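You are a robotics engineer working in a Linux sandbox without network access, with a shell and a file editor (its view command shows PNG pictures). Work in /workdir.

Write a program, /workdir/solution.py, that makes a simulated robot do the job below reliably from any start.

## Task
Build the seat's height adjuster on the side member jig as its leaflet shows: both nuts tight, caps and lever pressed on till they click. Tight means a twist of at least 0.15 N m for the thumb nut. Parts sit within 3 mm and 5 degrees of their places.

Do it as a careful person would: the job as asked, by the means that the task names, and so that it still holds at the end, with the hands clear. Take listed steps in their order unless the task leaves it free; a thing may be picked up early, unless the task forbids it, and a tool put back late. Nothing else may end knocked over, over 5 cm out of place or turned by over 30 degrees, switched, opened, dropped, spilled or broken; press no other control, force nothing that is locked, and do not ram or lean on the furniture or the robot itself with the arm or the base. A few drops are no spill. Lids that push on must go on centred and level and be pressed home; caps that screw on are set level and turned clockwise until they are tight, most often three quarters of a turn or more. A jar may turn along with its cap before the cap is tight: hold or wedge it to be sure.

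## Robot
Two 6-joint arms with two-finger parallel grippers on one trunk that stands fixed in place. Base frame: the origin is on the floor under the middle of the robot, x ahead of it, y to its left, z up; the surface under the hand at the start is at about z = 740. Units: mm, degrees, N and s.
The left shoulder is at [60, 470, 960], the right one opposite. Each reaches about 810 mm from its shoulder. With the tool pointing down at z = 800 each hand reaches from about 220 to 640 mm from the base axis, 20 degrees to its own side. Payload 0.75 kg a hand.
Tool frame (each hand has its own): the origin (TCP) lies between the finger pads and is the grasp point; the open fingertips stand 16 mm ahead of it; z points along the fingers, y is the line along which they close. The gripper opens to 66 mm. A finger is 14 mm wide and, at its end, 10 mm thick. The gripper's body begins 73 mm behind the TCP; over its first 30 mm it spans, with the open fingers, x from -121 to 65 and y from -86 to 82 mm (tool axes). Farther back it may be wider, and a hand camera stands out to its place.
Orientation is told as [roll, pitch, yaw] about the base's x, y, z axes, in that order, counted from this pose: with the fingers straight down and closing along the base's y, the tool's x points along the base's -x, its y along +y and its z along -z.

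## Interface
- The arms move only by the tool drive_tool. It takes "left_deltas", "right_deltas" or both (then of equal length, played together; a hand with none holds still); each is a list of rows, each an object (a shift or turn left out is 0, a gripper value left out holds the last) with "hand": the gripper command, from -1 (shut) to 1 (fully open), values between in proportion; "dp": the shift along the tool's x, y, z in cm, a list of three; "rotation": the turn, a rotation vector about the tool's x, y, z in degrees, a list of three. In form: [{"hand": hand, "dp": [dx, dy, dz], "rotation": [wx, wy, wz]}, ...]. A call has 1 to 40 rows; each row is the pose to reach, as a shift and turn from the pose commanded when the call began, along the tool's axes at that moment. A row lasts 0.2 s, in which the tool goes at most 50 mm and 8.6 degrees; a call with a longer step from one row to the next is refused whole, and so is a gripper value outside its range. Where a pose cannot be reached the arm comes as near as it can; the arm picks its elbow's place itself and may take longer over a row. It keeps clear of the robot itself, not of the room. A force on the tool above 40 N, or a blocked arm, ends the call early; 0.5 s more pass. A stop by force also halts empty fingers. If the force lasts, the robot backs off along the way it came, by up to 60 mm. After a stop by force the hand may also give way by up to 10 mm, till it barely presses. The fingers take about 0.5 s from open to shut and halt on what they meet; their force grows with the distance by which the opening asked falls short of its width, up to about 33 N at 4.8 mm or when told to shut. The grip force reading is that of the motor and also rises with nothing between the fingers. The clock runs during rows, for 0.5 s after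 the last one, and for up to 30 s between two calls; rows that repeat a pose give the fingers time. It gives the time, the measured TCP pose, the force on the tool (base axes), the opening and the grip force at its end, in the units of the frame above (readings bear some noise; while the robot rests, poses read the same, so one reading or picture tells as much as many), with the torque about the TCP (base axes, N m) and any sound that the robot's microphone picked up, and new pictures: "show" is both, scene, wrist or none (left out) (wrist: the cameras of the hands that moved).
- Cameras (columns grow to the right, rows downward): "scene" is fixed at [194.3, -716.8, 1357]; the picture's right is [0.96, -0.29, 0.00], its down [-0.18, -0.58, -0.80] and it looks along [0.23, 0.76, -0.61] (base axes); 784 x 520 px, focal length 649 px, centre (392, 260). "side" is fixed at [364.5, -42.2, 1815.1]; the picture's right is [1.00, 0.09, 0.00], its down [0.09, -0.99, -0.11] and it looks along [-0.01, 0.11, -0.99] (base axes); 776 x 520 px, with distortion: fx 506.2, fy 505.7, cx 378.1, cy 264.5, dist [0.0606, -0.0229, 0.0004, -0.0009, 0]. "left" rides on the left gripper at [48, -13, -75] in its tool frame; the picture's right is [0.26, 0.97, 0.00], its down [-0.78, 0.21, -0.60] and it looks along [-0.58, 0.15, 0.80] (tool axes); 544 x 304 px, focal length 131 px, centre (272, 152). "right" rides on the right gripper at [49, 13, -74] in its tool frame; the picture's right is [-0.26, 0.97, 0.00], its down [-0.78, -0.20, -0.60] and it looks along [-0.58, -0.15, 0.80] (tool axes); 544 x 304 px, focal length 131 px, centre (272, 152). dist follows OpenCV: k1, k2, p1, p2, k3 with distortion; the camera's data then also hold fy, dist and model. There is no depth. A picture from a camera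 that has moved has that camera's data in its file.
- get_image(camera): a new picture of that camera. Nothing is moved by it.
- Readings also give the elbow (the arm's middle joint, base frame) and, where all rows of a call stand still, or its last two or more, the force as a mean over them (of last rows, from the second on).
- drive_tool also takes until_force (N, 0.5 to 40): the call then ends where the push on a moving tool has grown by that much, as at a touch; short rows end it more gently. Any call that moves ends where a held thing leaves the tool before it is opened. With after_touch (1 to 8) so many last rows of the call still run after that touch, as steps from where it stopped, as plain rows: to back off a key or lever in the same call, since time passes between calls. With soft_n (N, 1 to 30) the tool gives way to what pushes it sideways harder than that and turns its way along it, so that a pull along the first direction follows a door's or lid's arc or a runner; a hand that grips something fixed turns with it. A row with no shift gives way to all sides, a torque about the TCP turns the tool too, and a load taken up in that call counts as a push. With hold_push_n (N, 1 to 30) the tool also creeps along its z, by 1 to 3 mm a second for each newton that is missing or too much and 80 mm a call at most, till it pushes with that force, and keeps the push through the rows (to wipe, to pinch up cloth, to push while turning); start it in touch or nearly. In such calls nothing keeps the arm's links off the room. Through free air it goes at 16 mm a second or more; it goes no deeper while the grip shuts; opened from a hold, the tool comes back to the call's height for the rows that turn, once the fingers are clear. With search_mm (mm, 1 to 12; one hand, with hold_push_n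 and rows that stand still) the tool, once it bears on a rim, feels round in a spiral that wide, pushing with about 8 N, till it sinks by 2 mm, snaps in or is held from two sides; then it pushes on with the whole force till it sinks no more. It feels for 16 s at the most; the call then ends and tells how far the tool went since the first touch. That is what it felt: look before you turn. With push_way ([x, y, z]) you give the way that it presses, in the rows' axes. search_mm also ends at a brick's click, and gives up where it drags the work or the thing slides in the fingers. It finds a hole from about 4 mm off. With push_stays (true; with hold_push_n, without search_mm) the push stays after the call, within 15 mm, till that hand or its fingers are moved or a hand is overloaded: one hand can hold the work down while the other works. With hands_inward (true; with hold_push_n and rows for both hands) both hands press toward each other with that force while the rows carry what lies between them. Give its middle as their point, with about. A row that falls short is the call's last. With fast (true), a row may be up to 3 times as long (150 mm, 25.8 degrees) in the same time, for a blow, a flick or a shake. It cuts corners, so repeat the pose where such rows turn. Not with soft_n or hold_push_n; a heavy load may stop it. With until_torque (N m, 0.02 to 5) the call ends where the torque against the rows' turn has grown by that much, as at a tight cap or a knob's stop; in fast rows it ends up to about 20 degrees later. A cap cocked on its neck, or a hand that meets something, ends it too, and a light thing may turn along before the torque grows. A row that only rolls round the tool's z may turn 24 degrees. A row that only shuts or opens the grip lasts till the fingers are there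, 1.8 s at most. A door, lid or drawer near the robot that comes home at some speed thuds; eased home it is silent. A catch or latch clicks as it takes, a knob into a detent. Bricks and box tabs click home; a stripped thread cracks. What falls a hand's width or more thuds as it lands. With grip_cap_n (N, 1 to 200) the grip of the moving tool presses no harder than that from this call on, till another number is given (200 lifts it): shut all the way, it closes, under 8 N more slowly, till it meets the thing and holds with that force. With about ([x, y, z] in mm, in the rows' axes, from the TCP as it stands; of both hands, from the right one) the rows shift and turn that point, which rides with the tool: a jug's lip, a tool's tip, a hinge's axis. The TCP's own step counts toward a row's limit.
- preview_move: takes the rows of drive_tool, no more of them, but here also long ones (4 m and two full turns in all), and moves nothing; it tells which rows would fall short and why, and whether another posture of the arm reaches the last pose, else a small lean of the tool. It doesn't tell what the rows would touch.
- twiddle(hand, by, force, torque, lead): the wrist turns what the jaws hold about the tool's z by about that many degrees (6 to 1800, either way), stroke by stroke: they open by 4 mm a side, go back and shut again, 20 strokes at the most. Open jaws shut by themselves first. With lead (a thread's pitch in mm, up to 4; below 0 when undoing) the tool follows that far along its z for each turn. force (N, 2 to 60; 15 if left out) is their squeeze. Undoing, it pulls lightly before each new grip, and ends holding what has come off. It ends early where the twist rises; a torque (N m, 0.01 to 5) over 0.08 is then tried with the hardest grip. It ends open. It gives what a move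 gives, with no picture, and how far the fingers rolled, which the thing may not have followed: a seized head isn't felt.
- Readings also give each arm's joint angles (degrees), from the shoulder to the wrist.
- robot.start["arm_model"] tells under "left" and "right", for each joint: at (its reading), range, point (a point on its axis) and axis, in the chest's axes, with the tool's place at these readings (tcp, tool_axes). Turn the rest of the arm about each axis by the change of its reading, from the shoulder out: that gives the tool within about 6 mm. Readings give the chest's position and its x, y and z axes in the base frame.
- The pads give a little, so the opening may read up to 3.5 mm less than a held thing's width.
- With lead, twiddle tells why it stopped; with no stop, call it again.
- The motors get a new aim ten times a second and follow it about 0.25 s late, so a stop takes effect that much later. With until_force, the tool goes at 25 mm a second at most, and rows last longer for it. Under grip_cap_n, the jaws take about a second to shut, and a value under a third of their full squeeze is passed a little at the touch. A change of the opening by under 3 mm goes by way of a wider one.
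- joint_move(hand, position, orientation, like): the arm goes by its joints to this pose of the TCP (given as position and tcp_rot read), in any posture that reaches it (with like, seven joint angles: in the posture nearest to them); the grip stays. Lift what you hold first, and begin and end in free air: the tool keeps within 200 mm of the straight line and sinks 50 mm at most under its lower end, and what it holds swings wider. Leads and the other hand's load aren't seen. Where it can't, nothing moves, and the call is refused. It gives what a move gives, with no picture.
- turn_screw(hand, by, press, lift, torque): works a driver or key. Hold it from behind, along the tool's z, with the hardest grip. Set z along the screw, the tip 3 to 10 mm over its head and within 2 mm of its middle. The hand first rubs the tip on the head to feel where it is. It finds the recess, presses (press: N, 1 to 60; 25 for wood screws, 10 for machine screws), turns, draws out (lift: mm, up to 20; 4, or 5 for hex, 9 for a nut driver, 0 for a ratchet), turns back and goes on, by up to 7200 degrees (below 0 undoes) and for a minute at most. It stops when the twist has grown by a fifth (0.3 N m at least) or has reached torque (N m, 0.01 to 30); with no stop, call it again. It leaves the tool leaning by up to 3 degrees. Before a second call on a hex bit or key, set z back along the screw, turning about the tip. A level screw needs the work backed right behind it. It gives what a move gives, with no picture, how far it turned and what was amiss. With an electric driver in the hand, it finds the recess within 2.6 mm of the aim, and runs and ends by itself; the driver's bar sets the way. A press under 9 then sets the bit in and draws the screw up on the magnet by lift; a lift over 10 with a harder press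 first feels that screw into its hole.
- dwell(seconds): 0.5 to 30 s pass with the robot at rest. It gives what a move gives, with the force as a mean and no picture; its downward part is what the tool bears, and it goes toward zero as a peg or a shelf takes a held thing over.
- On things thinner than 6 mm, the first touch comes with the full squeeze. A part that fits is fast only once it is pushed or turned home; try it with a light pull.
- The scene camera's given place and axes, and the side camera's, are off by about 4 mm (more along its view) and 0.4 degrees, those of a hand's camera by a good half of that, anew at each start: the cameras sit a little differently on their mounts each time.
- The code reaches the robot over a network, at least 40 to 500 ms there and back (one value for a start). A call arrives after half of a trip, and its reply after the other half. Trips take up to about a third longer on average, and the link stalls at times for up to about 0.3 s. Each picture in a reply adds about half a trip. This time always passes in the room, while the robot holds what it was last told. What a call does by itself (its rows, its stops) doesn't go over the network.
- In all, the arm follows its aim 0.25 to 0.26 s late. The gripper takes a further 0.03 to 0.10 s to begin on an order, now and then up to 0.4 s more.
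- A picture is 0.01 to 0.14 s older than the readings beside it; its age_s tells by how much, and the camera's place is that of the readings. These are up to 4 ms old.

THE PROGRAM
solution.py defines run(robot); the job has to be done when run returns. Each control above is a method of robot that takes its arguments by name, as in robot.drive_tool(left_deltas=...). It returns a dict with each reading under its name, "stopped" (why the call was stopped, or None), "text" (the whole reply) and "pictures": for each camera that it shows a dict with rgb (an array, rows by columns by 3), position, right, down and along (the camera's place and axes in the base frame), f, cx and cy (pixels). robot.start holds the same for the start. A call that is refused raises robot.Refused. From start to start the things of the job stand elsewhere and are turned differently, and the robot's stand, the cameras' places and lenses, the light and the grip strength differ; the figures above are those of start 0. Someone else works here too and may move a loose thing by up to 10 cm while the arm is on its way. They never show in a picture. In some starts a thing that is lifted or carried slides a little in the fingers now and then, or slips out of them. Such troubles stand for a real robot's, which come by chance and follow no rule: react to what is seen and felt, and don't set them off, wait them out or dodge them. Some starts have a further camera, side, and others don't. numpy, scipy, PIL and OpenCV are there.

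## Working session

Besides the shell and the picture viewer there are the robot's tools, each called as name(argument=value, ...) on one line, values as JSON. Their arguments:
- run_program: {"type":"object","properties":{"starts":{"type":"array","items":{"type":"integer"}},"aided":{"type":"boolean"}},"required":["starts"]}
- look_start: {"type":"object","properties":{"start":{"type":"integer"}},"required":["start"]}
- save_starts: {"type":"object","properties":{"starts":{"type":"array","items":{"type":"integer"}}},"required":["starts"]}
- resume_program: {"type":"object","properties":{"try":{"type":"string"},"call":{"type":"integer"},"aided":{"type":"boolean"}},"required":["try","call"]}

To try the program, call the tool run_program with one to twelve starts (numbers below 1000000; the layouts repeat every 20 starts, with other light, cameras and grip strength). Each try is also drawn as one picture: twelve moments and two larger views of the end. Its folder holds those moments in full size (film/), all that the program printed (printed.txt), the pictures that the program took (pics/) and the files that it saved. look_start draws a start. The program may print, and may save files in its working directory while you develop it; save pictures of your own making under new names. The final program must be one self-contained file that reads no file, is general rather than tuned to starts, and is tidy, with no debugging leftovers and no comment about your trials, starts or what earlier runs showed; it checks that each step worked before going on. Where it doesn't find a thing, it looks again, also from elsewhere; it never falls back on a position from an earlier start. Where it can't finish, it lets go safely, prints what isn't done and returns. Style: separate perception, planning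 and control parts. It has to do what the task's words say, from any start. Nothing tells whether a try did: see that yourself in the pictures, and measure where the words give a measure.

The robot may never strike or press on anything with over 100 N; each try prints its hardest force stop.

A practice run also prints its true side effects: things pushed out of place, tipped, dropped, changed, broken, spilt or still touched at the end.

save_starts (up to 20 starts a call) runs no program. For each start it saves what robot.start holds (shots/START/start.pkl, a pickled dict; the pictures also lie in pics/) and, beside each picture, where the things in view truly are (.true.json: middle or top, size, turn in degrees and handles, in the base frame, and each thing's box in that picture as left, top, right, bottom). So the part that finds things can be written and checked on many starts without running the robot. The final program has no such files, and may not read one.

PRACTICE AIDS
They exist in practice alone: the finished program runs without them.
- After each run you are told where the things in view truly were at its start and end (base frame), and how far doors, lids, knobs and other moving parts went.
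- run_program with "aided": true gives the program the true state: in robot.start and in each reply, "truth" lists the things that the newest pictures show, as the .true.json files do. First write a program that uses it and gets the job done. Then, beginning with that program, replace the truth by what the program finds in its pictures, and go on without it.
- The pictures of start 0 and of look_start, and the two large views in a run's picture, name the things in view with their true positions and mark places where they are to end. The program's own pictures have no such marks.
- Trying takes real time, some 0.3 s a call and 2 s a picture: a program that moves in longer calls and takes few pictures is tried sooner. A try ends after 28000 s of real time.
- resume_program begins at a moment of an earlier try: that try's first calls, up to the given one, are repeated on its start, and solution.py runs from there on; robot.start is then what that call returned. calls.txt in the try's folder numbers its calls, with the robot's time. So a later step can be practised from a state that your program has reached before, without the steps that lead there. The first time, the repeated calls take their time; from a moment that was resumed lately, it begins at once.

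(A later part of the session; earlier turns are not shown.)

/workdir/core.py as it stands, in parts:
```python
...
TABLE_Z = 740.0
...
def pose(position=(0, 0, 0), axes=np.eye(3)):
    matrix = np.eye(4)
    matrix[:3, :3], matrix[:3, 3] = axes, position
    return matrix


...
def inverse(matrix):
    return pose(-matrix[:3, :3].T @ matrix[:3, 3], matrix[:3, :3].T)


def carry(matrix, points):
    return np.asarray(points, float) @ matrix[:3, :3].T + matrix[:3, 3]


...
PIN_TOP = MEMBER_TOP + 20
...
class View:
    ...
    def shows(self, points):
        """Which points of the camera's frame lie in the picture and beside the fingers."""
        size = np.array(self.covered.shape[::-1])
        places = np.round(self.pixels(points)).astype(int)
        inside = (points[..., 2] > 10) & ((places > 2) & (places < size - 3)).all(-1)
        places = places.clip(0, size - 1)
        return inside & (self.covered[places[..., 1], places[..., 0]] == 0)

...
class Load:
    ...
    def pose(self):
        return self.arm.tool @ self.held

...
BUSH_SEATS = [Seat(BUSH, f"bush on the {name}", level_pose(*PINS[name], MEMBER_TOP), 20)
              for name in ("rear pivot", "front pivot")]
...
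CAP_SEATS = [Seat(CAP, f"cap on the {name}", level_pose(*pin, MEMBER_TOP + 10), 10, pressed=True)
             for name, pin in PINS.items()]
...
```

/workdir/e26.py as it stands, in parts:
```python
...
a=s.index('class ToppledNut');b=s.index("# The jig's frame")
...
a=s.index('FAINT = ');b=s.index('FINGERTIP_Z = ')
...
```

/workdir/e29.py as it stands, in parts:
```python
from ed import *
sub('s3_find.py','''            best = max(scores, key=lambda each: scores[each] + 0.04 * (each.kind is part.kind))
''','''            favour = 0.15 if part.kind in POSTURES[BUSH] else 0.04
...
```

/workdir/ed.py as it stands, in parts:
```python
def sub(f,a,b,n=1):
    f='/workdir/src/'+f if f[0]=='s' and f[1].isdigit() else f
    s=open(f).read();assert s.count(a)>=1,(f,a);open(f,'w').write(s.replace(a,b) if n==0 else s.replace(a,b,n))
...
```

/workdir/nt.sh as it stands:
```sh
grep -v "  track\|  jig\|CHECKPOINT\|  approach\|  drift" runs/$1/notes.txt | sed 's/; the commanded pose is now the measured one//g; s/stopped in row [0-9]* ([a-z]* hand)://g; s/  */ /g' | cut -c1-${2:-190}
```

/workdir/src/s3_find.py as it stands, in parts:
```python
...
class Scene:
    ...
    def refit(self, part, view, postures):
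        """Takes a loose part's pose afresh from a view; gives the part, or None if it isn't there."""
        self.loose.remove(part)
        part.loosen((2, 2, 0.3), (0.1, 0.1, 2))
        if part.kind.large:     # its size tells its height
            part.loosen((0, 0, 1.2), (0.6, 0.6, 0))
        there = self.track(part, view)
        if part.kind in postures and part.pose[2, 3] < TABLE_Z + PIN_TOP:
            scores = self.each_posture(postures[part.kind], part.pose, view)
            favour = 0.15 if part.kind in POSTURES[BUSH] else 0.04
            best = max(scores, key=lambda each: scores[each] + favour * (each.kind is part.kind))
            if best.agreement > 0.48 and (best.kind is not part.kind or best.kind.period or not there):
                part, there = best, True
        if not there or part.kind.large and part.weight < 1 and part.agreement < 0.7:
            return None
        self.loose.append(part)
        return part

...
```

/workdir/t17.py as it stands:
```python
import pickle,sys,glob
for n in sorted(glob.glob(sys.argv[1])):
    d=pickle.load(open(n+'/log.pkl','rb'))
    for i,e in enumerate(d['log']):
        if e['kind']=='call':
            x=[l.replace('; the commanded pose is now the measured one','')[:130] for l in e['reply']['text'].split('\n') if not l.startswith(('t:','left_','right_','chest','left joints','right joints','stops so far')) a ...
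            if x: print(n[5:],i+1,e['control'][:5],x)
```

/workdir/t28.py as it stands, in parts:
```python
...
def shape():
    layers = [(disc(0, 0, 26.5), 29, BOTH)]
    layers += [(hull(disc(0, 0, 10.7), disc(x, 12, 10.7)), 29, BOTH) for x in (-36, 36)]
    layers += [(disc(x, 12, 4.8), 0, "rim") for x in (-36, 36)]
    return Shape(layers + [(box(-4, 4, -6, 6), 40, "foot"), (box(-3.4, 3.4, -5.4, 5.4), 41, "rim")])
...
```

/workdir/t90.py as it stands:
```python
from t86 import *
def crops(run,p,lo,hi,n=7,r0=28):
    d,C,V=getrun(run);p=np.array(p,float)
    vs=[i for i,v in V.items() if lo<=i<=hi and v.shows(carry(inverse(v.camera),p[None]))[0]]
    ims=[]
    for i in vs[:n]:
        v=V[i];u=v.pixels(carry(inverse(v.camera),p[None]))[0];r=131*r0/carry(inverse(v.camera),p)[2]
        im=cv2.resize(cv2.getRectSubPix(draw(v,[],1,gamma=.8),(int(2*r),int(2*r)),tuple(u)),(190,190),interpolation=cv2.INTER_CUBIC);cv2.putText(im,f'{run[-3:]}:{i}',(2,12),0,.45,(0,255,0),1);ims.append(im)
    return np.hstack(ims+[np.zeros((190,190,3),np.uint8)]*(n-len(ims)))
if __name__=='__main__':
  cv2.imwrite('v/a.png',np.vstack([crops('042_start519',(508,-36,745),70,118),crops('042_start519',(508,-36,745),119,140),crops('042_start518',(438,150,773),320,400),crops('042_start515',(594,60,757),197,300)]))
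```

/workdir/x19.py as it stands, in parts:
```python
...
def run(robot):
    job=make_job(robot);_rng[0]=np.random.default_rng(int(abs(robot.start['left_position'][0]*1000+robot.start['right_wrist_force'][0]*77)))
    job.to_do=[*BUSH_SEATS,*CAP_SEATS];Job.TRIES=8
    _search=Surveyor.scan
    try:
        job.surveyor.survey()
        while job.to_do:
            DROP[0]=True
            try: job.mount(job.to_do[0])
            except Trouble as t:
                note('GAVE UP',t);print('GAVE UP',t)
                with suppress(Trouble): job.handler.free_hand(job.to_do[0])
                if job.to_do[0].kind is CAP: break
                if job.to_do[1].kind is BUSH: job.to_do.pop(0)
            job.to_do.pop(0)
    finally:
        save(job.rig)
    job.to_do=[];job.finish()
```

```bash
cd /workdir && for s in 513 514 517 524; do echo == $s; grep 'TOPPLE\|TROUBLE\|cost\|GAVE\|RECOV\|combed\|postures' runs/044_start$s/notes.txt | sed 's/ on the [a-z ]* \(left\|right\)/ \1/' | cut -c1-130 | awk '!/postures/ || NR>0' | grep -v 'postures' ; done; python3 t17.py 'runs/044*' | cut -c1-250
```

```text
== 513
40 TOPPLE b left 57.22 [429.44 310.41 740.1 ] [355.16 227.25 739.94]
65 bush left cost 2.37 tilt 9.0 False [357.67 220.39 740.07] w 16.0 False 
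77 TROUBLE the fingers missed the pivot bush 190.5
79 bush left cost 2.14 tilt 6.0 False [353.91 218.77 740.65] w 16.0 False 
81 TROUBLE the pivot bush is not where it was 197.8
83 bush left cost 0.76 tilt 0.0 False [345.64 246.69 739.99] w 16.0 False 
107 RECOVERED b
107 TOPPLE u left 57.21 [405.5  360.54 739.83] [350.16 227.21 739.94]
130 cap left cost 0.48 tilt 0.0 False [345.84 245.14 739.88] w 24.0 False 
132 TROUBLE the retaining cap does not lie as it seemed to 293.6
134 cap left cost 57.85 tilt 44.0 True [343.89 246.9  740.03] w 24.0 True 
149 cap left cost 0.47 tilt 0.0 False [350.37 226.67 739.94] w 24.0 False 
176 RECOVERED u
176 TOPPLE l left 9.55 [355.4  268.5  739.84] [369.57 254.75 740.  ]
204 cap left cost 1.09 tilt 9.0 False [368.39 246.51 740.03] w 24.0 False 
206 TROUBLE the retaining cap does not lie as it seemed to 447.8
208 cap left cost 14.45 tilt 24.0 True [367.09 246.42 739.97] w 24.0 True 
223 cap left cost 1.04 tilt 9.0 False [356.22 256.06 740.  ] w 24.0 False 
245 RECOVERED l
== 514
40 TOPPLE b left 57.4 [321.44 355.48 739.98] [395.8  175.78 740.07]
71 bush left cost 2.32 tilt 9.0 False [401.63 166.97 740.02] w 16.0 False 
81 TROUBLE the fingers missed the pivot bush 183.0
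84 bush left cost 2.62 tilt 12.0 False [400.95 167.62 739.89] w 16.0 False 
86 TROUBLE the pivot bush is not where it was 189.1
92 bush left cost 0.63 tilt 0.0 False [381.88 236.33 739.97] w 16.0 False 
96 TROUBLE the pivot bush is not where it was 213.2
102 bush left cost 0.54 tilt 0.0 False [420.63 201.31 740.07] w 16.0 False 
124 RECOVERED b
124 TOPPLE u left 57.24 [348.7  286.55 739.86] [390.8  175.78 740.07]
142 cap left cost 0.4 tilt 0.0 False [393.49 195.39 739.93] w 24.0 False 
144 TROUBLE the retaining cap does not lie as it seemed to 302.4
146 cap left cost 57.31 tilt 44.0 True [391.96 194.64 740.24] w 24.0 True 
152 TROUBLE the retaining cap does not lie as it seemed to 321.9
154 cap left cost 0.66 tilt 0.0 False [390.25 192.51 740.44] w 24.0 False 
156 TROUBLE the retaining cap does not lie as it seemed to 334.2
158 cap left cost 58.08 tilt 44.0 True [391.94 194.43 740.65] w 24.0 True 
164 TROUBLE the retaining cap does not lie as it seemed to 353.2
164 GAVE UP u the cap on the front rail pin was given up
166 TOPPLE l left 9.66 [444.4  240.54 739.85] [444.65 239.65 740.  ]
188 cap left cost 4.06 tilt 24.0 False [446.58 233.3  739.96] w 24.0 False 
190 TROUBLE the retaining cap does not lie as it seemed to 419.0
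192 cap left cost 12.59 tilt 44.0 True [443.81 233.8  739.92] w 24.0 True 
206 cap left cost 4.07 tilt 24.0 False [429.81 225.36 740.  ] w 24.0 False 
236 RECOVERED l
== 517
40 TOPPLE b left 57.27 [294.77 112.99 739.98] [336.56  21.22 740.08]
63 bush right cost 0.94 tilt 9.0 False [337.48  39.25 740.16] w 16.0 False 
68 TROUBLE the pivot bush does not lie as it seemed to 180.1
70 bush left cost 57.43 tilt 44.0 True [333.32  37.19 741.29] w 24.0 True 
89 bush right cost 1.66 tilt 8.0 False [341.98  20.42 740.08] w 16.0 False 
92 TROUBLE the pivot bush is not where it was 247.9
94 bush right cost 1.01 tilt 9.0 False [343.5   35.26 740.  ] w 16.0 False 
118 RECOVERED b
118 TOPPLE u right 56.48 [410.1   70.23 739.85] [ 439.02 -306.79  740.08]
154 cap right cost 0.45 tilt 0.0 False [ 438.98 -342.37  739.92] w 24.0 False 
156 TROUBLE the retaining cap does not lie as it seemed to 373.5
158 cap right cost 54.68 tilt 31.0 True [ 438.23 -341.69  740.13] w 24.0 True 
173 cap right cost 0.52 tilt 0.0 False [ 440.16 -307.31  740.08] w 24.0 False 
175 TROUBLE the retaining cap is not where it was 413.9
177 cap right cost 0.74 tilt 0.0 False [ 435.06 -313.57  739.86] w 24.0 False 
203 RECOVERED u
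203 TOPPLE l left 9.73 [390.54 141.54 739.78] [399.57 134.75 740.  ]
222 cap left cost 6.6 tilt 0.0 True [401.53 132.12 739.94] w 24.0 False 
224 TROUBLE the retaining cap does not lie as it seemed to 505.6
226 cap left cost 10.15 tilt 31.0 True [397.26 132.49 739.9 ] w 24.0 True 
245 TROUBLE the retaining cap is not where it was 543.9
251 cap left cost 6.96 tilt 0.0 True [402.07 131.77 739.93] w 24.0 False 
253 TROUBLE the retaining cap does not lie as it seemed to 567.7
255 cap left cost 11.1 tilt 31.0 True [397.55 131.6  739.9 ] w 24.0 True 
281 GAVE UP l the cap on the rear rail pin was given up
== 524
44 TOPPLE b left 54.64 [348.37 142.53 740.  ] [410.14 -28.48 739.99]
84    combed False [267.33 -61.99 740.  ] 0.3 0.3 0.99
84    combed False [408.74 -50.96 750.  ] 0.87 0.65 0.82
84    combed False [268.92  -1.76 740.  ] 0.2 0.16 0.98
84    combed False [256.21  50.24 740.  ] 0.16 0.12 0.85
84    combed True [266.72 -47.79 740.  ] 0.27 0.31 0.85
84 bush right cost 0.55 tilt 6.0 False [408.74 -50.96 750.  ] w 16.0 False 
112 RECOVERED b
112 TOPPLE u left 54.66 [326.17  96.11 739.9 ] [400.14 -28.34 739.99]
144 cap right cost 0.68 tilt 6.0 False [389.31 -11.14 739.93] w 24.0 False 
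146 TROUBLE the retaining cap does not lie as it seemed to 364.1
148 cap left cost 55.21 tilt 31.0 True [388.17  -9.83 740.1 ] w 24.0 True 
168 cap right cost 0.67 tilt 6.0 False [397.8  -26.57 739.99] w 24.0 False 
201 RECOVERED u
201 TOPPLE l left 9.79 [399.76 128.52 739.95] [385.35 105.35 740.  ]
233 cap left cost 6.29 tilt 0.0 True [408.39 125.29 739.93] w 24.0 False 
235 TROUBLE the retaining cap does not lie as it seemed to 582.4
237 cap left cost 54.8 tilt 31.0 True [407.19 124.46 740.13] w 24.0 True 
265 cap right cost 1.56 tilt 0.0 False [399.26 -27.9  739.99] w 24.0 False 
272 TROUBLE the retaining cap is not where it was 674.3
274 cap right cost 0.88 tilt 9.0 False [396.11 -14.03 739.89] w 24.0 False 
294 RECOVERED l
044_start514 81 drive ['stopped in row 1 (left hand): the force on the tool passed its limit at 40 N (the readings are from after the stop)']
```

```bash
cd /workdir && grep -n 'postures\|track' runs/044_start514/notes.txt | awk '$1+0>0' | sed -n '/^[0-9]*:14[2-9]\|^[0-9]*:15\|^[0-9]*:16[0-4]/p' | cut -c1-170; echo; awk '$1>=222 && $1<=281' runs/044_start517/notes.txt | grep -v drift | cut -c1-170; python3 - <<'E'
from t90 import *
cv2.imwrite('v/a.png',np.vstack([crops('044_start513',(356,220,745),60,82),crops('044_start514',(401,167,745),66,86),crops('044_start514',(392,194,750),140,164),crops('044_start517',(398,132,750),220,246),crops('044_start517',(398,132,750),247,281)]))
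E
```

```text
125:144   track 143 retaining cap True 0.63 0.8 [-1.36 -0.73  0.26] [ 0.   -0.01  0.  ] z 0.19 gap 65.4
126:144    postures 0.23 1.2 0.52
133:152   track 151 retaining cap True 0.76 0.25 [-0.96 -1.41  0.15] [ 0. -0.  0.] z 0.39 gap 65.4
134:152    postures 0.74 0.36 0.72
138:156   track 155 retaining cap True 0.63 0.81 [1.83 1.91 0.19] [-0.   -0.01 -0.  ] z 0.63 gap 65.4
139:156    postures 0.23 1.2 0.53
146:164   track 163 retaining cap True 0.76 0.25 [-0.68 -0.92  0.11] [ 0. -0.  0.] z 0.76 gap 65.4
147:164    postures 0.72 0.36 0.67

222 cap on the rear rail pin left cost 6.6 tilt 0.0 True [401.53 132.12 739.94] w 24.0 False 
224    review retaining cap 0.37 0.81
224   track 223 retaining cap False 0.36 0.82 [-0.33  0.01 -0.07] [-0. -0.  0.] z -0.13 gap 65.7
224    postures 0.52 0.03 0.79
224 TROUBLE the retaining cap does not lie as it seemed to 505.6
226 cap on the rear rail pin left cost 10.15 tilt 31.0 True [397.26 132.49 739.9 ] w 24.0 True 
231   track 230 retaining cap True 0.88 0.86 [-0.47  0.67 -0.02] [-0.   -0.02 -0.47] z -0.12 gap 65.7
231    postures 0.67 0.2 0.88
237   track 236 retaining cap True 0.77 0.86 [0.26 0.04 0.03] [-0.    0.    0.34] z -0.1 gap 39.0
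239    approach 0 [0.42 0.87 0.49] 0.97
245   track 244 retaining cap False 0.37 0.9 [-0.19  0.03  0.12] [-0.05  0.66  1.04] z 0.02 gap 22.0
245 TROUBLE the retaining cap is not where it was 543.9
251 cap on the rear rail pin left cost 6.96 tilt 0.0 True [402.07 131.77 739.93] w 24.0 False 
253    review retaining cap 0.43 0.81
253   track 252 retaining cap False 0.43 0.81 [-1.36  1.68  0.05] [ 0.01 -0.   -0.  ] z -0.01 gap 65.9
253    postures 0.64 0.13 0.81
253 TROUBLE the retaining cap does not lie as it seemed to 567.7
255 cap on the rear rail pin left cost 11.1 tilt 31.0 True [397.55 131.6  739.9 ] w 24.0 True 
261   track 260 retaining cap True 0.86 0.86 [-0.38  0.47 -0.05] [-0.   -0.01 -0.42] z -0.15 gap 65.9
261    postures 0.7 0.15 0.89
267   track 266 retaining cap True 0.79 0.84 [0.04 0.24 0.05] [-0.   -0.01  2.66] z -0.11 gap 39.1
269    approach 0 [ 0.43 -0.05  0.52] 0.43
275   track 274 retaining cap True 1.0 0.37 [0.62 0.35 0.28] [-0.35 -2.64  1.89] z 0.18 gap 22.1
275 route [400. 130.  29.] [399. 129.  29.] [396. 128.  30.] [391. 125.  31.] [385. 122.  31.] [380. 119.  31.] [378. 117.  31.] [379. 116.  31.]
277   track 276 retaining cap True 1.0 0.4 [0.27 0.   0.11] [-0.04 -0.82  1.49] z 16.64 gap 22.1
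281 GAVE UP l the cap on the rear rail pin was given up
```

View /workdir/v/a.png

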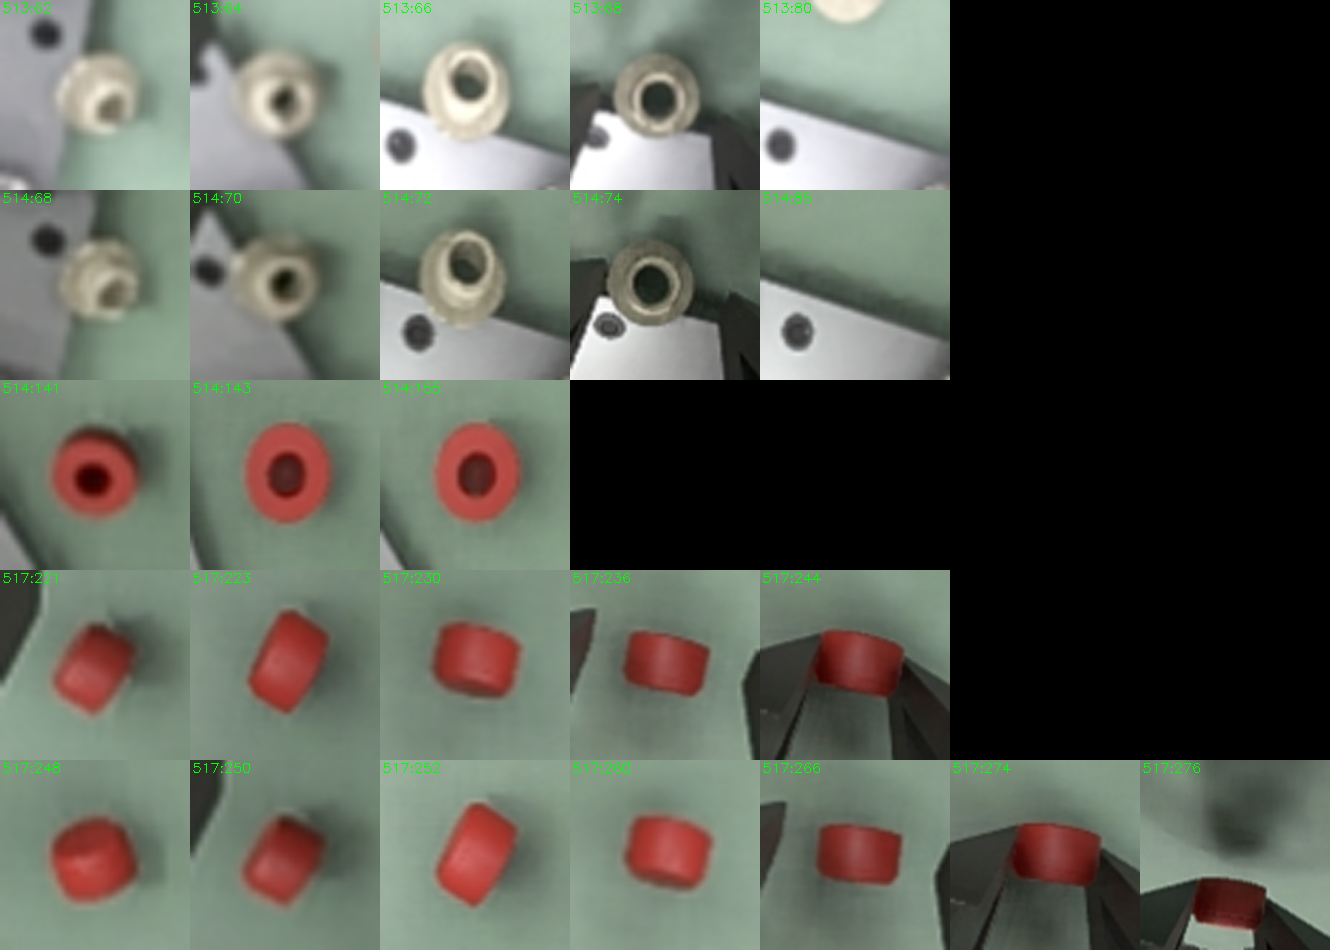

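```bash
cd /workdir && python3 - <<'E'
from ed import *
sub('s3_find.py','''        if part.kind in postures and part.pose[2, 3] < TABLE_Z + PIN_TOP:
''','''        top = carry(inverse(view.camera) @ part.pose, [(0, 0, part.kind.shape.top)])
        if part.kind in postures and part.pose[2, 3] < TABLE_Z + PIN_TOP and view.shows(top)[0]:
''')
sub('x19.py','Job.TRIES=8','Job.TRIES=14')
sub('x19.py','job.to_do=[*BUSH_SEATS,*CAP_SEATS]','job.to_do=[*BUSH_SEATS,*CAP_SEATS[1:3]]')
E
python3 build.py dev.py x19.py
```

```text
(no output)
```

run_program(starts=[500,503,504,509,510,515,518,519])

```text
start 500: the program ran to its end; ended at 493 s after 280 calls; force stops 0; side effects: none; picture: runs/045_start500/film.png
truly, at the start (base frame, mm): pivot bush middle [364.0, 300.0, 745.0], turned 172.0 degrees; pivot bush middle [306.0, 289.0, 745.0], turned -123.0 degrees; front link middle [505.0, 277.0, 755.0], turned -79.0 degrees; toothed link middle [537.0, 100.0, 755.0], turned -79.0 degrees; ratchet unit middle [524.0, -85.0, 760.0], turned -94.0 degrees; retaining cap middle [277.0, 397.0, 747.0], turned 39.0 degrees; retaining cap middle [333.0, 370.0, 747.0], turned -93.0 degrees; retaining cap middle [380.0, 247.0, 747.0], turned 2.0 degrees; retaining cap middle [255.0, 311.0, 747.0], turned -93.0 degrees; thumb nut middle [398.0, -147.0, 748.0], turned -121.0 degrees; thumb nut middle [355.0, -314.0, 748.0], turned 51.0 degrees; height lever middle [569.0, -170.0, 748.0], turned -13.0 degrees; hub cap middle [317.0, -188.0, 747.0], turned -75.0 degrees; link pad middle [523.0, 182.0, 746.0], turned -79.0 degrees
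truly, at the end (base frame, mm): pivot bush middle [399.0, -25.0, 771.0], turned 146.0 degrees; pivot bush middle [399.0, 175.0, 771.0], turned 158.0 degrees; front link middle [505.0, 277.0, 755.0], turned -79.0 degrees; toothed link middle [537.0, 100.0, 755.0], turned -79.0 degrees; ratchet unit middle [524.0, -85.0, 760.0], turned -94.0 degrees; retaining cap middle [400.0, 175.0, 783.0], turned 24.0 degrees; retaining cap middle [328.0, 135.0, 762.0], turned 77.0 degrees; retaining cap middle [382.0, 234.0, 747.0], turned -1.0 degrees; retaining cap middle [305.0, -55.0, 783.0], turned 12.0 degrees; thumb nut middle [398.0, -147.0, 748.0], turned -121.0 degrees; thumb nut middle [355.0, -314.0, 748.0], turned 51.0 degrees; height lever middle [569.0, -170.0, 748.0], turned -13.0 degrees; hub cap middle [317.0, -188.0, 747.0], turned -75.0 degrees; gear middle [380.0, -680.0, 754.0], turned 90.0 degrees; knurled nut middle [545.0, -420.0, 748.0], turned 90.0 degrees; gearbox cover middle [549.0, -510.0, 748.0], turned -90.0 degrees
bush on the rear pivot: dropped on purpose
bush on the front pivot: dropped on purpose
cap on the front pivot: dropped on purpose
cap on the rear rail pin: dropped on purpose
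The height adjuster is built.

start 503: the program ran to its end; ended at 535 s after 273 calls; force stops 0; side effects: none; picture: runs/045_start503/film.png
truly, at the start (base frame, mm): pivot bush middle [301.0, 160.0, 745.0], turned -123.0 degrees; pivot bush middle [540.0, 305.0, 745.0], turned 58.0 degrees; front link middle [591.0, 198.0, 755.0], turned -92.0 degrees; toothed link middle [581.0, 19.0, 755.0], turned -92.0 degrees; ratchet unit middle [591.0, -206.0, 760.0], turned -105.0 degrees; retaining cap middle [432.0, 283.0, 747.0], turned 2.0 degrees; retaining cap middle [409.0, 227.0, 747.0], turned -66.0 degrees; retaining cap middle [489.0, 212.0, 747.0], turned -87.0 degrees; retaining cap middle [361.0, 172.0, 747.0], turned -148.0 degrees; thumb nut middle [407.0, -356.0, 748.0], turned 166.0 degrees; thumb nut middle [318.0, -416.0, 748.0], turned 131.0 degrees; height lever middle [601.0, -323.0, 748.0], turned -172.0 degrees; hub cap middle [369.0, -309.0, 747.0], turned -3.0 degrees; link pad middle [586.0, 101.0, 746.0], turned -92.0 degrees; knurled nut middle [595.0, -520.0, 748.0], turned 90.0 degrees; gearbox cover middle [599.0, -610.0, 748.0], turned -90.0 degrees
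truly, at the end (base frame, mm): pivot bush middle [473.0, -77.0, 771.0], turned 132.0 degrees; pivot bush middle [450.0, -125.0, 771.0], turned -68.0 degrees; front link middle [591.0, 198.0, 755.0], turned -92.0 degrees; toothed link middle [581.0, 19.0, 755.0], turned -92.0 degrees; ratchet unit middle [591.0, -206.0, 760.0], turned -105.0 degrees; retaining cap middle [450.0, 4.0, 773.0], turned -91.0 degrees; retaining cap middle [415.0, 213.0, 747.0], turned -65.0 degrees; retaining cap middle [450.0, 75.0, 783.0], turned -102.0 degrees; retaining cap middle [355.0, -155.0, 783.0], turned 80.0 degrees; thumb nut middle [407.0, -356.0, 748.0], turned 166.0 degrees; thumb nut middle [318.0, -416.0, 748.0], turned 131.0 degrees; height lever middle [601.0, -323.0, 748.0], turned -172.0 degrees; hub cap middle [369.0, -309.0, 747.0], turned -3.0 degrees; knurled nut middle [595.0, -520.0, 748.0], turned 90.0 degrees; gearbox cover middle [599.0, -610.0, 748.0], turned -90.0 degrees; gear middle [430.0, -780.0, 754.0], turned 90.0 degrees
bush on the rear pivot: dropped on purpose
bush on the front pivot: no grasp takes the bush on the front pivot to its place
bush on the front pivot: no grasp takes the bush on the front pivot to its place
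bush on the front pivot: no grasp takes the bush on the front pivot to its place
bush on the front pivot: no grasp takes the bush on the front pivot to its place
bush on the front pivot: no grasp takes the bush on the front pivot to its place
bush on the front pivot: no grasp takes the bush on the front pivot to its place
bush on the front pivot: no grasp takes the bush on the front pivot to its place
GAVE UP the bush on the front pivot was given up
cap on the front pivot: the retaining cap is not where it was
cap on the front pivot: dropped on purpose
cap on the rear rail pin: dropped on purpose
The height adjuster is built.

start 504: the program ran to its end; ended at 579 s after 356 calls; force stops 0; side effects: none; picture: runs/045_start504/film.png
truly, at the start (base frame, mm): pivot bush middle [346.0, 144.0, 745.0], turned -152.0 degrees; pivot bush middle [315.0, -20.0, 745.0], turned -9.0 degrees; front link middle [571.0, 21.0, 755.0], turned -85.0 degrees; toothed link middle [586.0, -158.0, 755.0], turned -85.0 degrees; ratchet unit middle [591.0, -346.0, 760.0], turned 80.0 degrees; retaining cap middle [525.0, 152.0, 747.0], turned 94.0 degrees; retaining cap middle [366.0, 39.0, 747.0], turned -149.0 degrees; retaining cap middle [397.0, 131.0, 747.0], turned 19.0 degrees; retaining cap middle [325.0, 96.0, 747.0], turned 160.0 degrees; thumb nut middle [309.0, -106.0, 748.0], turned 40.0 degrees; thumb nut middle [362.0, -371.0, 748.0], turned -110.0 degrees; height lever middle [473.0, -496.0, 748.0], turned 14.0 degrees; hub cap middle [423.0, -392.0, 747.0], turned 177.0 degrees; link pad middle [580.0, -76.0, 746.0], turned -85.0 degrees
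truly, at the end (base frame, mm): pivot bush middle [450.0, -275.0, 771.0], turned 47.0 degrees; pivot bush middle [450.0, -75.0, 771.0], turned 66.0 degrees; front link middle [571.0, 21.0, 755.0], turned -85.0 degrees; toothed link middle [586.0, -158.0, 755.0], turned -85.0 degrees; ratchet unit middle [590.0, -346.0, 760.0], turned 80.0 degrees; retaining cap middle [355.0, -305.0, 783.0], turned -147.0 degrees; retaining cap middle [384.0, -299.0, 757.0], turned -136.0 degrees; retaining cap middle [324.0, 142.0, 747.0], turned 19.0 degrees; retaining cap middle [450.0, -75.0, 783.0], turned 152.0 degrees; thumb nut middle [309.0, -106.0, 748.0], turned 40.0 degrees; thumb nut middle [362.0, -371.0, 748.0], turned -110.0 degrees; height lever middle [473.0, -496.0, 748.0], turned 14.0 degrees; hub cap middle [423.0, -392.0, 747.0], turned 177.0 degrees; orange work shirt middle [567.0, 630.0, 742.0]; knurled nut middle [595.0, -670.0, 748.0], turned 90.0 degrees; gearbox cover middle [599.0, -760.0, 748.0], turned -90.0 degrees
bush on the rear pivot: dropped on purpose
bush on the front pivot: dropped on purpose
bush on the front pivot: the pivot bush does not lie as it seemed to
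cap on the front pivot: dropped on purpose
cap on the rear rail pin: dropped on purpose
cap on the rear rail pin: the retaining cap is not where it was
The height adjuster is built.

start 509: the program ran to its end; ended at 640 s after 361 calls; force stops 0; side effects: none; picture: runs/045_start509/film.png
truly, at the start (base frame, mm): pivot bush middle [245.0, -257.0, 745.0], turned 71.0 degrees; pivot bush middle [421.0, 58.0, 745.0], turned 179.0 degrees; front link middle [555.0, 72.0, 755.0], turned -90.0 degrees; toothed link middle [553.0, -107.0, 755.0], turned -90.0 degrees; ratchet unit middle [549.0, -258.0, 760.0], turned -76.0 degrees; retaining cap middle [348.0, 200.0, 747.0], turned -77.0 degrees; retaining cap middle [357.0, 67.0, 747.0], turned 4.0 degrees; retaining cap middle [257.0, -152.0, 747.0], turned -65.0 degrees; retaining cap middle [399.0, 157.0, 747.0], turned 35.0 degrees; thumb nut middle [270.0, -376.0, 748.0], turned 8.0 degrees; thumb nut middle [324.0, -325.0, 748.0], turned 20.0 degrees; height lever middle [503.0, -390.0, 748.0], turned 32.0 degrees; hub cap middle [363.0, -432.0, 747.0], turned 175.0 degrees; link pad middle [554.0, -25.0, 746.0], turned -90.0 degrees; knurled nut middle [545.0, -620.0, 748.0], turned 90.0 degrees
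truly, at the end (base frame, mm): pivot bush middle [401.0, -225.0, 771.0], turned 110.0 degrees; pivot bush middle [400.0, -25.0, 771.0], turned -138.0 degrees; front link middle [555.0, 72.0, 755.0], turned -90.0 degrees; toothed link middle [553.0, -107.0, 755.0], turned -90.0 degrees; ratchet unit middle [549.0, -258.0, 760.0], turned -76.0 degrees; retaining cap middle [348.0, 200.0, 747.0], turned -77.0 degrees; retaining cap middle [400.0, -25.0, 783.0], turned -11.0 degrees; retaining cap middle [264.0, -161.0, 747.0], turned -61.0 degrees; retaining cap middle [305.0, -255.0, 783.0], turned -10.0 degrees; thumb nut middle [270.0, -376.0, 748.0], turned 8.0 degrees; thumb nut middle [324.0, -325.0, 748.0], turned 20.0 degrees; height lever middle [503.0, -390.0, 748.0], turned 32.0 degrees; hub cap middle [363.0, -432.0, 747.0], turned 175.0 degrees; knurled nut middle [545.0, -620.0, 748.0], turned 90.0 degrees; orange work shirt middle [517.0, 680.0, 742.0]; gearbox cover middle [549.0, -710.0, 748.0], turned -90.0 degrees
bush on the rear pivot: dropped on purpose
bush on the front pivot: dropped on purpose
bush on the front pivot: the pivot bush does not lie as it seemed to
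bush on the front pivot: the pivot bush is not where it was
cap on the front pivot: dropped on purpose
cap on the rear rail pin: dropped on purpose
The height adjuster is built.

start 510: the program ran to its end; ended at 558 s after 273 calls; force stops 0; side effects: none; picture: runs/045_start510/film.png
truly, at the start (base frame, mm): pivot bush middle [293.0, 217.0, 745.0], turned 139.0 degrees; pivot bush middle [363.0, 298.0, 745.0], turned -109.0 degrees; front link middle [540.0, 168.0, 755.0], turned -91.0 degrees; toothed link middle [536.0, -12.0, 755.0], turned -91.0 degrees; ratchet unit middle [550.0, -170.0, 760.0], turned -84.0 degrees; retaining cap middle [370.0, 227.0, 747.0], turned -63.0 degrees; retaining cap middle [303.0, 287.0, 747.0], turned -99.0 degrees; retaining cap middle [386.0, 148.0, 747.0], turned 124.0 degrees; retaining cap middle [274.0, 153.0, 747.0], turned -2.0 degrees; thumb nut middle [279.0, -296.0, 748.0], turned 32.0 degrees; thumb nut middle [356.0, -364.0, 748.0], turned 23.0 degrees; height lever middle [525.0, -355.0, 748.0], turned 111.0 degrees; hub cap middle [409.0, -314.0, 747.0], turned -115.0 degrees; link pad middle [539.0, 71.0, 746.0], turned -91.0 degrees
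truly, at the end (base frame, mm): pivot bush middle [400.0, -125.0, 771.0], turned -54.0 degrees; pivot bush middle [400.0, 75.0, 771.0], turned -61.0 degrees; front link middle [540.0, 168.0, 755.0], turned -91.0 degrees; toothed link middle [536.0, -12.0, 755.0], turned -91.0 degrees; ratchet unit middle [550.0, -170.0, 760.0], turned -84.0 degrees; retaining cap middle [400.0, 75.0, 783.0], turned -63.0 degrees; retaining cap middle [303.0, 287.0, 747.0], turned -99.0 degrees; retaining cap middle [397.0, 122.0, 747.0], turned -110.0 degrees; retaining cap middle [305.0, -155.0, 783.0], turned 103.0 degrees; thumb nut middle [279.0, -296.0, 748.0], turned 32.0 degrees; thumb nut middle [356.0, -364.0, 748.0], turned 23.0 degrees; height lever middle [525.0, -355.0, 748.0], turned 111.0 degrees; hub cap middle [409.0, -314.0, 747.0], turned -115.0 degrees; knurled nut middle [545.0, -520.0, 748.0], turned 90.0 degrees; gearbox cover middle [549.0, -610.0, 748.0], turned -90.0 degrees; gear middle [380.0, -780.0, 754.0], turned 90.0 degrees
bush on the rear pivot: dropped on purpose
bush on the front pivot: dropped on purpose
cap on the front pivot: dropped on purpose
cap on the rear rail pin: dropped on purpose
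The height adjuster is built.

start 515: the program ran to its end; ended at 709 s after 356 calls; force stops 0; side effects: none; picture: runs/045_start515/film.png
truly, at the start (base frame, mm): pivot bush middle [318.0, 170.0, 745.0], turned -65.0 degrees; pivot bush middle [317.0, 111.0, 745.0], turned 104.0 degrees; front link middle [613.0, 221.0, 755.0], turned -94.0 degrees; toothed link middle [598.0, 41.0, 755.0], turned -94.0 degrees; ratchet unit middle [604.0, -116.0, 760.0], turned -90.0 degrees; retaining cap middle [458.0, 336.0, 747.0], turned -44.0 degrees; retaining cap middle [380.0, 232.0, 747.0], turned -23.0 degrees; retaining cap middle [471.0, 190.0, 747.0], turned -85.0 degrees; retaining cap middle [310.0, 268.0, 747.0], turned -70.0 degrees; thumb nut middle [312.0, -139.0, 748.0], turned -67.0 degrees; thumb nut middle [335.0, -204.0, 748.0], turned 85.0 degrees; height lever middle [526.0, -212.0, 748.0], turned -17.0 degrees; hub cap middle [348.0, -287.0, 747.0], turned -107.0 degrees; link pad middle [605.0, 124.0, 746.0], turned -94.0 degrees
truly, at the end (base frame, mm): 
bush on the rear pivot: dropped on purpose
bush on the front pivot: dropped on purpose
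bush on the front pivot: the pivot bush does not lie as it seemed to
bush on the front pivot: the pivot bush is not where it was
bush on the front pivot: the pivot bush is not where it was
bush on the front pivot: the pivot bush is not where it was
bush on the front pivot: the pivot bush is not where it was
bush on the front pivot: the fingers missed the pivot bush
GAVE UP the bush on the front pivot was given up
cap on the front pivot: dropped on purpose
cap on the rear rail pin: the retaining cap is not where it was
cap on the rear rail pin: dropped on purpose
The height adjuster is built.

start 518: the program ran to its end; ended at 546 s after 312 calls; force stops 0; side effects: none; picture: runs/045_start518/film.png
truly, at the start (base frame, mm): pivot bush middle [476.0, 292.0, 745.0], turned -90.0 degrees; pivot bush middle [477.0, 235.0, 745.0], turned 90.0 degrees; front link middle [597.0, 259.0, 755.0], turned -85.0 degrees; toothed link middle [611.0, 80.0, 755.0], turned -85.0 degrees; ratchet unit middle [461.0, -365.0, 760.0], turned 174.0 degrees; retaining cap middle [389.0, 313.0, 747.0], turned -27.0 degrees; retaining cap middle [298.0, 47.0, 747.0], turned -38.0 degrees; retaining cap middle [527.0, -125.0, 747.0], turned -106.0 degrees; retaining cap middle [429.0, 199.0, 747.0], turned -156.0 degrees; thumb nut middle [650.0, -155.0, 748.0], turned -71.0 degrees; thumb nut middle [291.0, 0.0, 748.0], turned 103.0 degrees; height lever middle [454.0, -230.0, 748.0], turned 161.0 degrees; hub cap middle [336.0, -302.0, 747.0], turned 103.0 degrees
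truly, at the end (base frame, mm): pivot bush middle [442.0, 192.0, 745.0], turned -136.0 degrees; pivot bush middle [450.0, -75.0, 771.0], turned 112.0 degrees; front link middle [597.0, 259.0, 755.0], turned -85.0 degrees; toothed link middle [611.0, 80.0, 755.0], turned -85.0 degrees; ratchet unit middle [461.0, -365.0, 760.0], turned 174.0 degrees; retaining cap middle [411.0, 250.0, 747.0], turned -32.0 degrees; retaining cap middle [171.0, -4.0, 53.0], turned 173.0 degrees; retaining cap middle [355.0, -105.0, 783.0], turned -61.0 degrees; retaining cap middle [450.0, 125.0, 783.0], turned -157.0 degrees; thumb nut middle [650.0, -155.0, 748.0], turned -71.0 degrees; thumb nut middle [291.0, 0.0, 748.0], turned 103.0 degrees; height lever middle [454.0, -230.0, 748.0], turned 161.0 degrees; hub cap middle [336.0, -302.0, 747.0], turned 103.0 degrees; knurled nut middle [595.0, -470.0, 748.0], turned 90.0 degrees; gearbox cover middle [599.0, -560.0, 748.0], turned -90.0 degrees; gear middle [430.0, -730.0, 754.0], turned 90.0 degrees
bush on the rear pivot: dropped on purpose
bush on the front pivot: dropped on purpose
bush on the front pivot: the pivot bush is not where it was
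bush on the front pivot: the pivot bush is not where it was
bush on the front pivot: the pivot bush is not where it was
bush on the front pivot: the pivot bush is not where it was
bush on the front pivot: the pivot bush is not where it was
bush on the front pivot: something has come in the way of the pivot bush
GAVE UP the bush on the front pivot was given up
cap on the front pivot: dropped on purpose
cap on the rear rail pin: dropped on purpose
The height adjuster is built.

start 519: the program ran to its end; ended at 507 s after 289 calls; force stops 0; side effects: none; picture: runs/045_start519/film.png
truly, at the start (base frame, mm): pivot bush middle [429.0, 133.0, 745.0], turned 88.0 degrees; pivot bush middle [439.0, 277.0, 745.0], turned 111.0 degrees; front link middle [558.0, 178.0, 755.0], turned -92.0 degrees; toothed link middle [552.0, -1.0, 755.0], turned -92.0 degrees; ratchet unit middle [532.0, -144.0, 760.0], turned -75.0 degrees; retaining cap middle [512.0, 293.0, 747.0], turned -105.0 degrees; retaining cap middle [321.0, 175.0, 747.0], turned 168.0 degrees; retaining cap middle [273.0, 144.0, 747.0], turned -6.0 degrees; retaining cap middle [408.0, 212.0, 747.0], turned -160.0 degrees; thumb nut middle [269.0, -3.0, 748.0], turned 96.0 degrees; thumb nut middle [344.0, -438.0, 748.0], turned 4.0 degrees; height lever middle [446.0, -281.0, 748.0], turned 13.0 degrees; hub cap middle [281.0, -218.0, 747.0], turned 173.0 degrees; link pad middle [556.0, 81.0, 746.0], turned -92.0 degrees; height adjuster leaflet middle [738.0, -48.0, 873.0], turned -85.0 degrees
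truly, at the end (base frame, mm): pivot bush middle [400.0, 75.0, 771.0], turned 114.0 degrees; pivot bush middle [400.0, -125.0, 771.0], turned 9.0 degrees; front link middle [558.0, 178.0, 755.0], turned -92.0 degrees; toothed link middle [552.0, -1.0, 755.0], turned -92.0 degrees; ratchet unit middle [532.0, -144.0, 760.0], turned -75.0 degrees; retaining cap middle [512.0, 293.0, 747.0], turned -105.0 degrees; retaining cap middle [400.0, 75.0, 783.0], turned 169.0 degrees; retaining cap middle [253.0, 124.0, 752.0], turned 49.0 degrees; retaining cap middle [305.0, -155.0, 783.0], turned -146.0 degrees; thumb nut middle [269.0, -3.0, 748.0], turned 96.0 degrees; thumb nut middle [344.0, -438.0, 748.0], turned 4.0 degrees; height lever middle [446.0, -281.0, 748.0], turned 13.0 degrees; hub cap middle [281.0, -218.0, 747.0], turned 173.0 degrees; knurled nut middle [545.0, -520.0, 748.0], turned 90.0 degrees; gearbox cover middle [549.0, -610.0, 748.0], turned -90.0 degrees; gear middle [380.0, -780.0, 754.0], turned 90.0 degrees
bush on the rear pivot: dropped on purpose
bush on the front pivot: dropped on purpose
cap on the front pivot: dropped on purpose
cap on the rear rail pin: dropped on purpose
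The height adjuster is built.
```

```bash
cd /workdir && for s in 503 515 518; do echo == $s; awk '/cap on/{exit} /DROP/{f=1} f' runs/045_start$s/notes.txt | grep 'DROP\|TROUBLE\|cost\|GAVE\|combed\|postures\|review\|track' | sed 's/ on the [a-z ]* \(left\|right\)/ \1/; s/pivot bush//' | cut -c1-130 | tail -42; done
```

```text
== 503
60 DROP  37 45 [ 34.74 -69.3   59.24]
61 TROUBLE dropped on purpose 155.2
71 bush left cost 9.87 tilt 40.0 False [534.65 306.28 740.  ] w 16.0 False 
74   track 73  True 0.65 0.19 [-1.09 -0.06 -0.  ] [ 0.01  0.   -0.  ] z -0.0 gap 66.1
80   track 79  True 0.93 0.8 [ 1.01 -0.14 -0.42] [0.04 0.01 0.  ] z -0.42 gap 30.8
80    postures 0.93 0.44
87   track 86  True 0.8 0.41 [ 0.3  -0.2  -0.06] [ 0.02 -0.1   0.  ] z -0.48 gap 14.5
94   track 93  True 0.88 0.31 [-0.19 -0.03 -0.11] [-0.34  0.24  0.  ] z 50.36 gap 13.8
107 TROUBLE no grasp takes the bush on the front pivot to its place 247.9
114 TROUBLE no grasp takes the bush on the front pivot to its place 267.6
120 TROUBLE no grasp takes the bush on the front pivot to its place 282.7
126 TROUBLE no grasp takes the bush on the front pivot to its place 297.9
132 TROUBLE no grasp takes the bush on the front pivot to its place 313.4
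138 TROUBLE no grasp takes the bush on the front pivot to its place 328.3
144 TROUBLE no grasp takes the bush on the front pivot to its place 343.3
146 GAVE UP the bush on the front pivot was given up
== 515
154   track 153  True 0.49 0.91 [ 0.32 -0.25 -0.15] [-0. -0.  0.] z -0.19 gap 65.6
156   track 155  True 0.4 0.9 [-0.63 -0.31 -0.2 ] [-0.  0. -0.] z -0.38 gap 30.9
156    postures 0.4 0.67
156 TROUBLE the  does not lie as it seemed to 323.4
158 bush left cost 58.07 tilt 44.0 True [301.39 231.63 739.59] w 24.0 True 
160   track 159  True 0.47 0.54 [-1.62  0.91  0.07] [-0.  0.  0.] z -0.34 gap 65.8
162   track 161  False 0.35 1.0 [ 0.39 -0.99  0.03] [ 0.   -0.01 -0.  ] z -0.31 gap 38.8
162    postures 0.4 0.31
162 TROUBLE the  is not where it was 338.1
174    review  0.42 0.73
174 bush left cost 0.91 tilt 0.0 False [306.39 237.1  740.04] w 16.0 False 
176   track 175  True 0.54 0.9 [-0.07 -0.2   0.01] [ 0.  0. -0.] z 0.05 gap 65.9
178   track 177  False 0.34 0.89 [-0.54 -0.47  0.11] [ 0.01 -0.   -0.  ] z 0.16 gap 30.8
178    postures 0.39 0.26
178 TROUBLE the  is not where it was 376.6
194    postures 0.39 0.51
194    combed True [302.93 231.9  740.  ] 0.42 0.54 0.9
194    postures 0.46 0.42
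194    combed True [299.95 233.35 740.  ] 0.47 0.51 0.72
194    postures 0.24 0.21
194    combed False [266.04  79.95 740.  ] 0.3 0.27 1.0
194    postures 0.38 0.39
194    combed True [263.05  99.23 740.  ] 0.32 0.35 1.0
194    postures 0.5 0.68
194    combed True [303.07 231.89 740.  ] 0.46 0.52 0.76
194    postures 0.44 0.34
194    combed True [267.32 228.97 740.  ] 0.29 0.32 0.98
220 bush left cost 2.23 tilt 8.0 False [304.23 233.56 740.03] w 16.0 False 
222   track 221  True 0.63 0.91 [-0.08 -0.24  0.1 ] [-0.  0. -0.] z 0.15 gap 65.6
224   track 223  False 0.45 0.83 [ 0.87 -0.51  0.11] [-0.  0.  0.] z 0.26 gap 30.7
224    postures 0.45 0.48
224 TROUBLE the  is not where it was 495.1
234 bush left cost 2.68 tilt 8.0 False [305.63 231.52 740.  ] w 16.0 False 
236    review  0.43 0.64
236   track 235  False 0.43 0.91 [-0.92  0.79 -0.09] [-0.  0.  0.] z -0.09 gap 65.8
236 TROUBLE the  is not where it was 522.1
246 bush left cost 0.98 tilt 8.0 False [305.32 230.5  739.99] w 16.0 False 
248   track 247  True 0.54 0.91 [-1.04  0.46 -0.15] [0. 0. 0.] z -0.16 gap 65.8
250   track 249  True 0.46 0.89 [ 0.55  0.06 -0.47] [-0.01  0.    0.  ] z -0.63 gap 30.7
250    postures 0.47 0.45
255 TROUBLE the fingers missed the  560.5
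257 GAVE UP the bush on the front pivot was given up
== 518
85    review retaining cap 0.39 0.65
85    review thumb nut 0.43 0.24
87    postures 0.93 0.82
87    combed False [450.65 -26.9  766.  ] 0.84 0.66 0.97
87    postures 0.88 0.87
87    combed True [454.41 -22.9  766.  ] 0.6 0.54 1.0
87 bush right cost 1.72 tilt 18.0 False [450.65 -26.9  766.  ] w 16.0 False 
93   track 92  True 0.72 0.89 [-1.1  -0.4   0.03] [0.08 0.08 0.  ] z 26.03 gap 66.1
97   track 96  True 0.96 0.82 [-1.13 -1.58 -0.25] [ 0.04 -0.14 -0.  ] z 25.78 gap 30.9
97    postures 0.96 0.7
107   track 106  True 0.9 0.37 [-0.18 -0.01  0.07] [-0.02 -0.72  0.  ] z 25.85 gap 14.5
110   track 109  True 0.9 0.35 [ 0.02 -0.01 -0.01] [-0.16  0.11 -0.  ] z 52.43 gap 14.2
121 bush left cost 0.37 tilt 0.0 False [473.22 288.49 740.02] w 16.0 False 
124   track 123  True 0.84 0.89 [0.18 0.63 0.08] [ 0. -0. -0.] z 0.1 gap 65.8
126   track 125  True 0.93 0.89 [ 0.82 -0.06  0.41] [ 0.   -0.01 -0.  ] z 0.51 gap 31.2
126    postures 0.93 0.39
132   track 131  True 0.8 0.47 [0.33 0.11 0.1 ] [-0.12  0.15  0.  ] z 0.61 gap 15.2
133 DROP  12 15 [ 27.99 116.02  53.38]
134 TROUBLE dropped on purpose 270.7
144 bush left cost 0.38 tilt 0.0 False [450.89 189.69 740.03] w 16.0 False 
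146    review  0.33 0.74
146 TROUBLE the  is not where it was 291.0
156 bush left cost 0.79 tilt 9.0 False [450.24 187.1  740.04] w 16.0 False 
158    review  0.32 0.89
158 TROUBLE the  is not where it was 314.3
168 bush left cost 1.13 tilt 12.0 False [450.33 187.29 740.02] w 16.0 False 
170    review  0.33 0.92
170 TROUBLE the  is not where it was 337.7
180    review  0.38 0.83
180 bush left cost 0.95 tilt 9.0 False [448.95 180.98 740.06] w 16.0 False 
182    review  0.3 0.77
182 TROUBLE the  is not where it was 361.7
192    review  0.42 0.86
192 bush left cost 1.15 tilt 12.0 False [448.86 181.96 740.03] w 16.0 False 
194    review  0.28 0.88
194 TROUBLE the  is not where it was 385.6
204    review  0.4 0.82
204 bush left cost 1.39 tilt 8.0 False [448.65 180.95 740.05] w 16.0 False 
209    review  0.3 0.64
209   track 208  True 0.51 0.91 [-0.15 -0.18  0.47] [ 0.  0. -0.] z 0.74 gap 66.2
209 TROUBLE something has come in the way of the  418.3
211 GAVE UP the bush on the front pivot was given up
```

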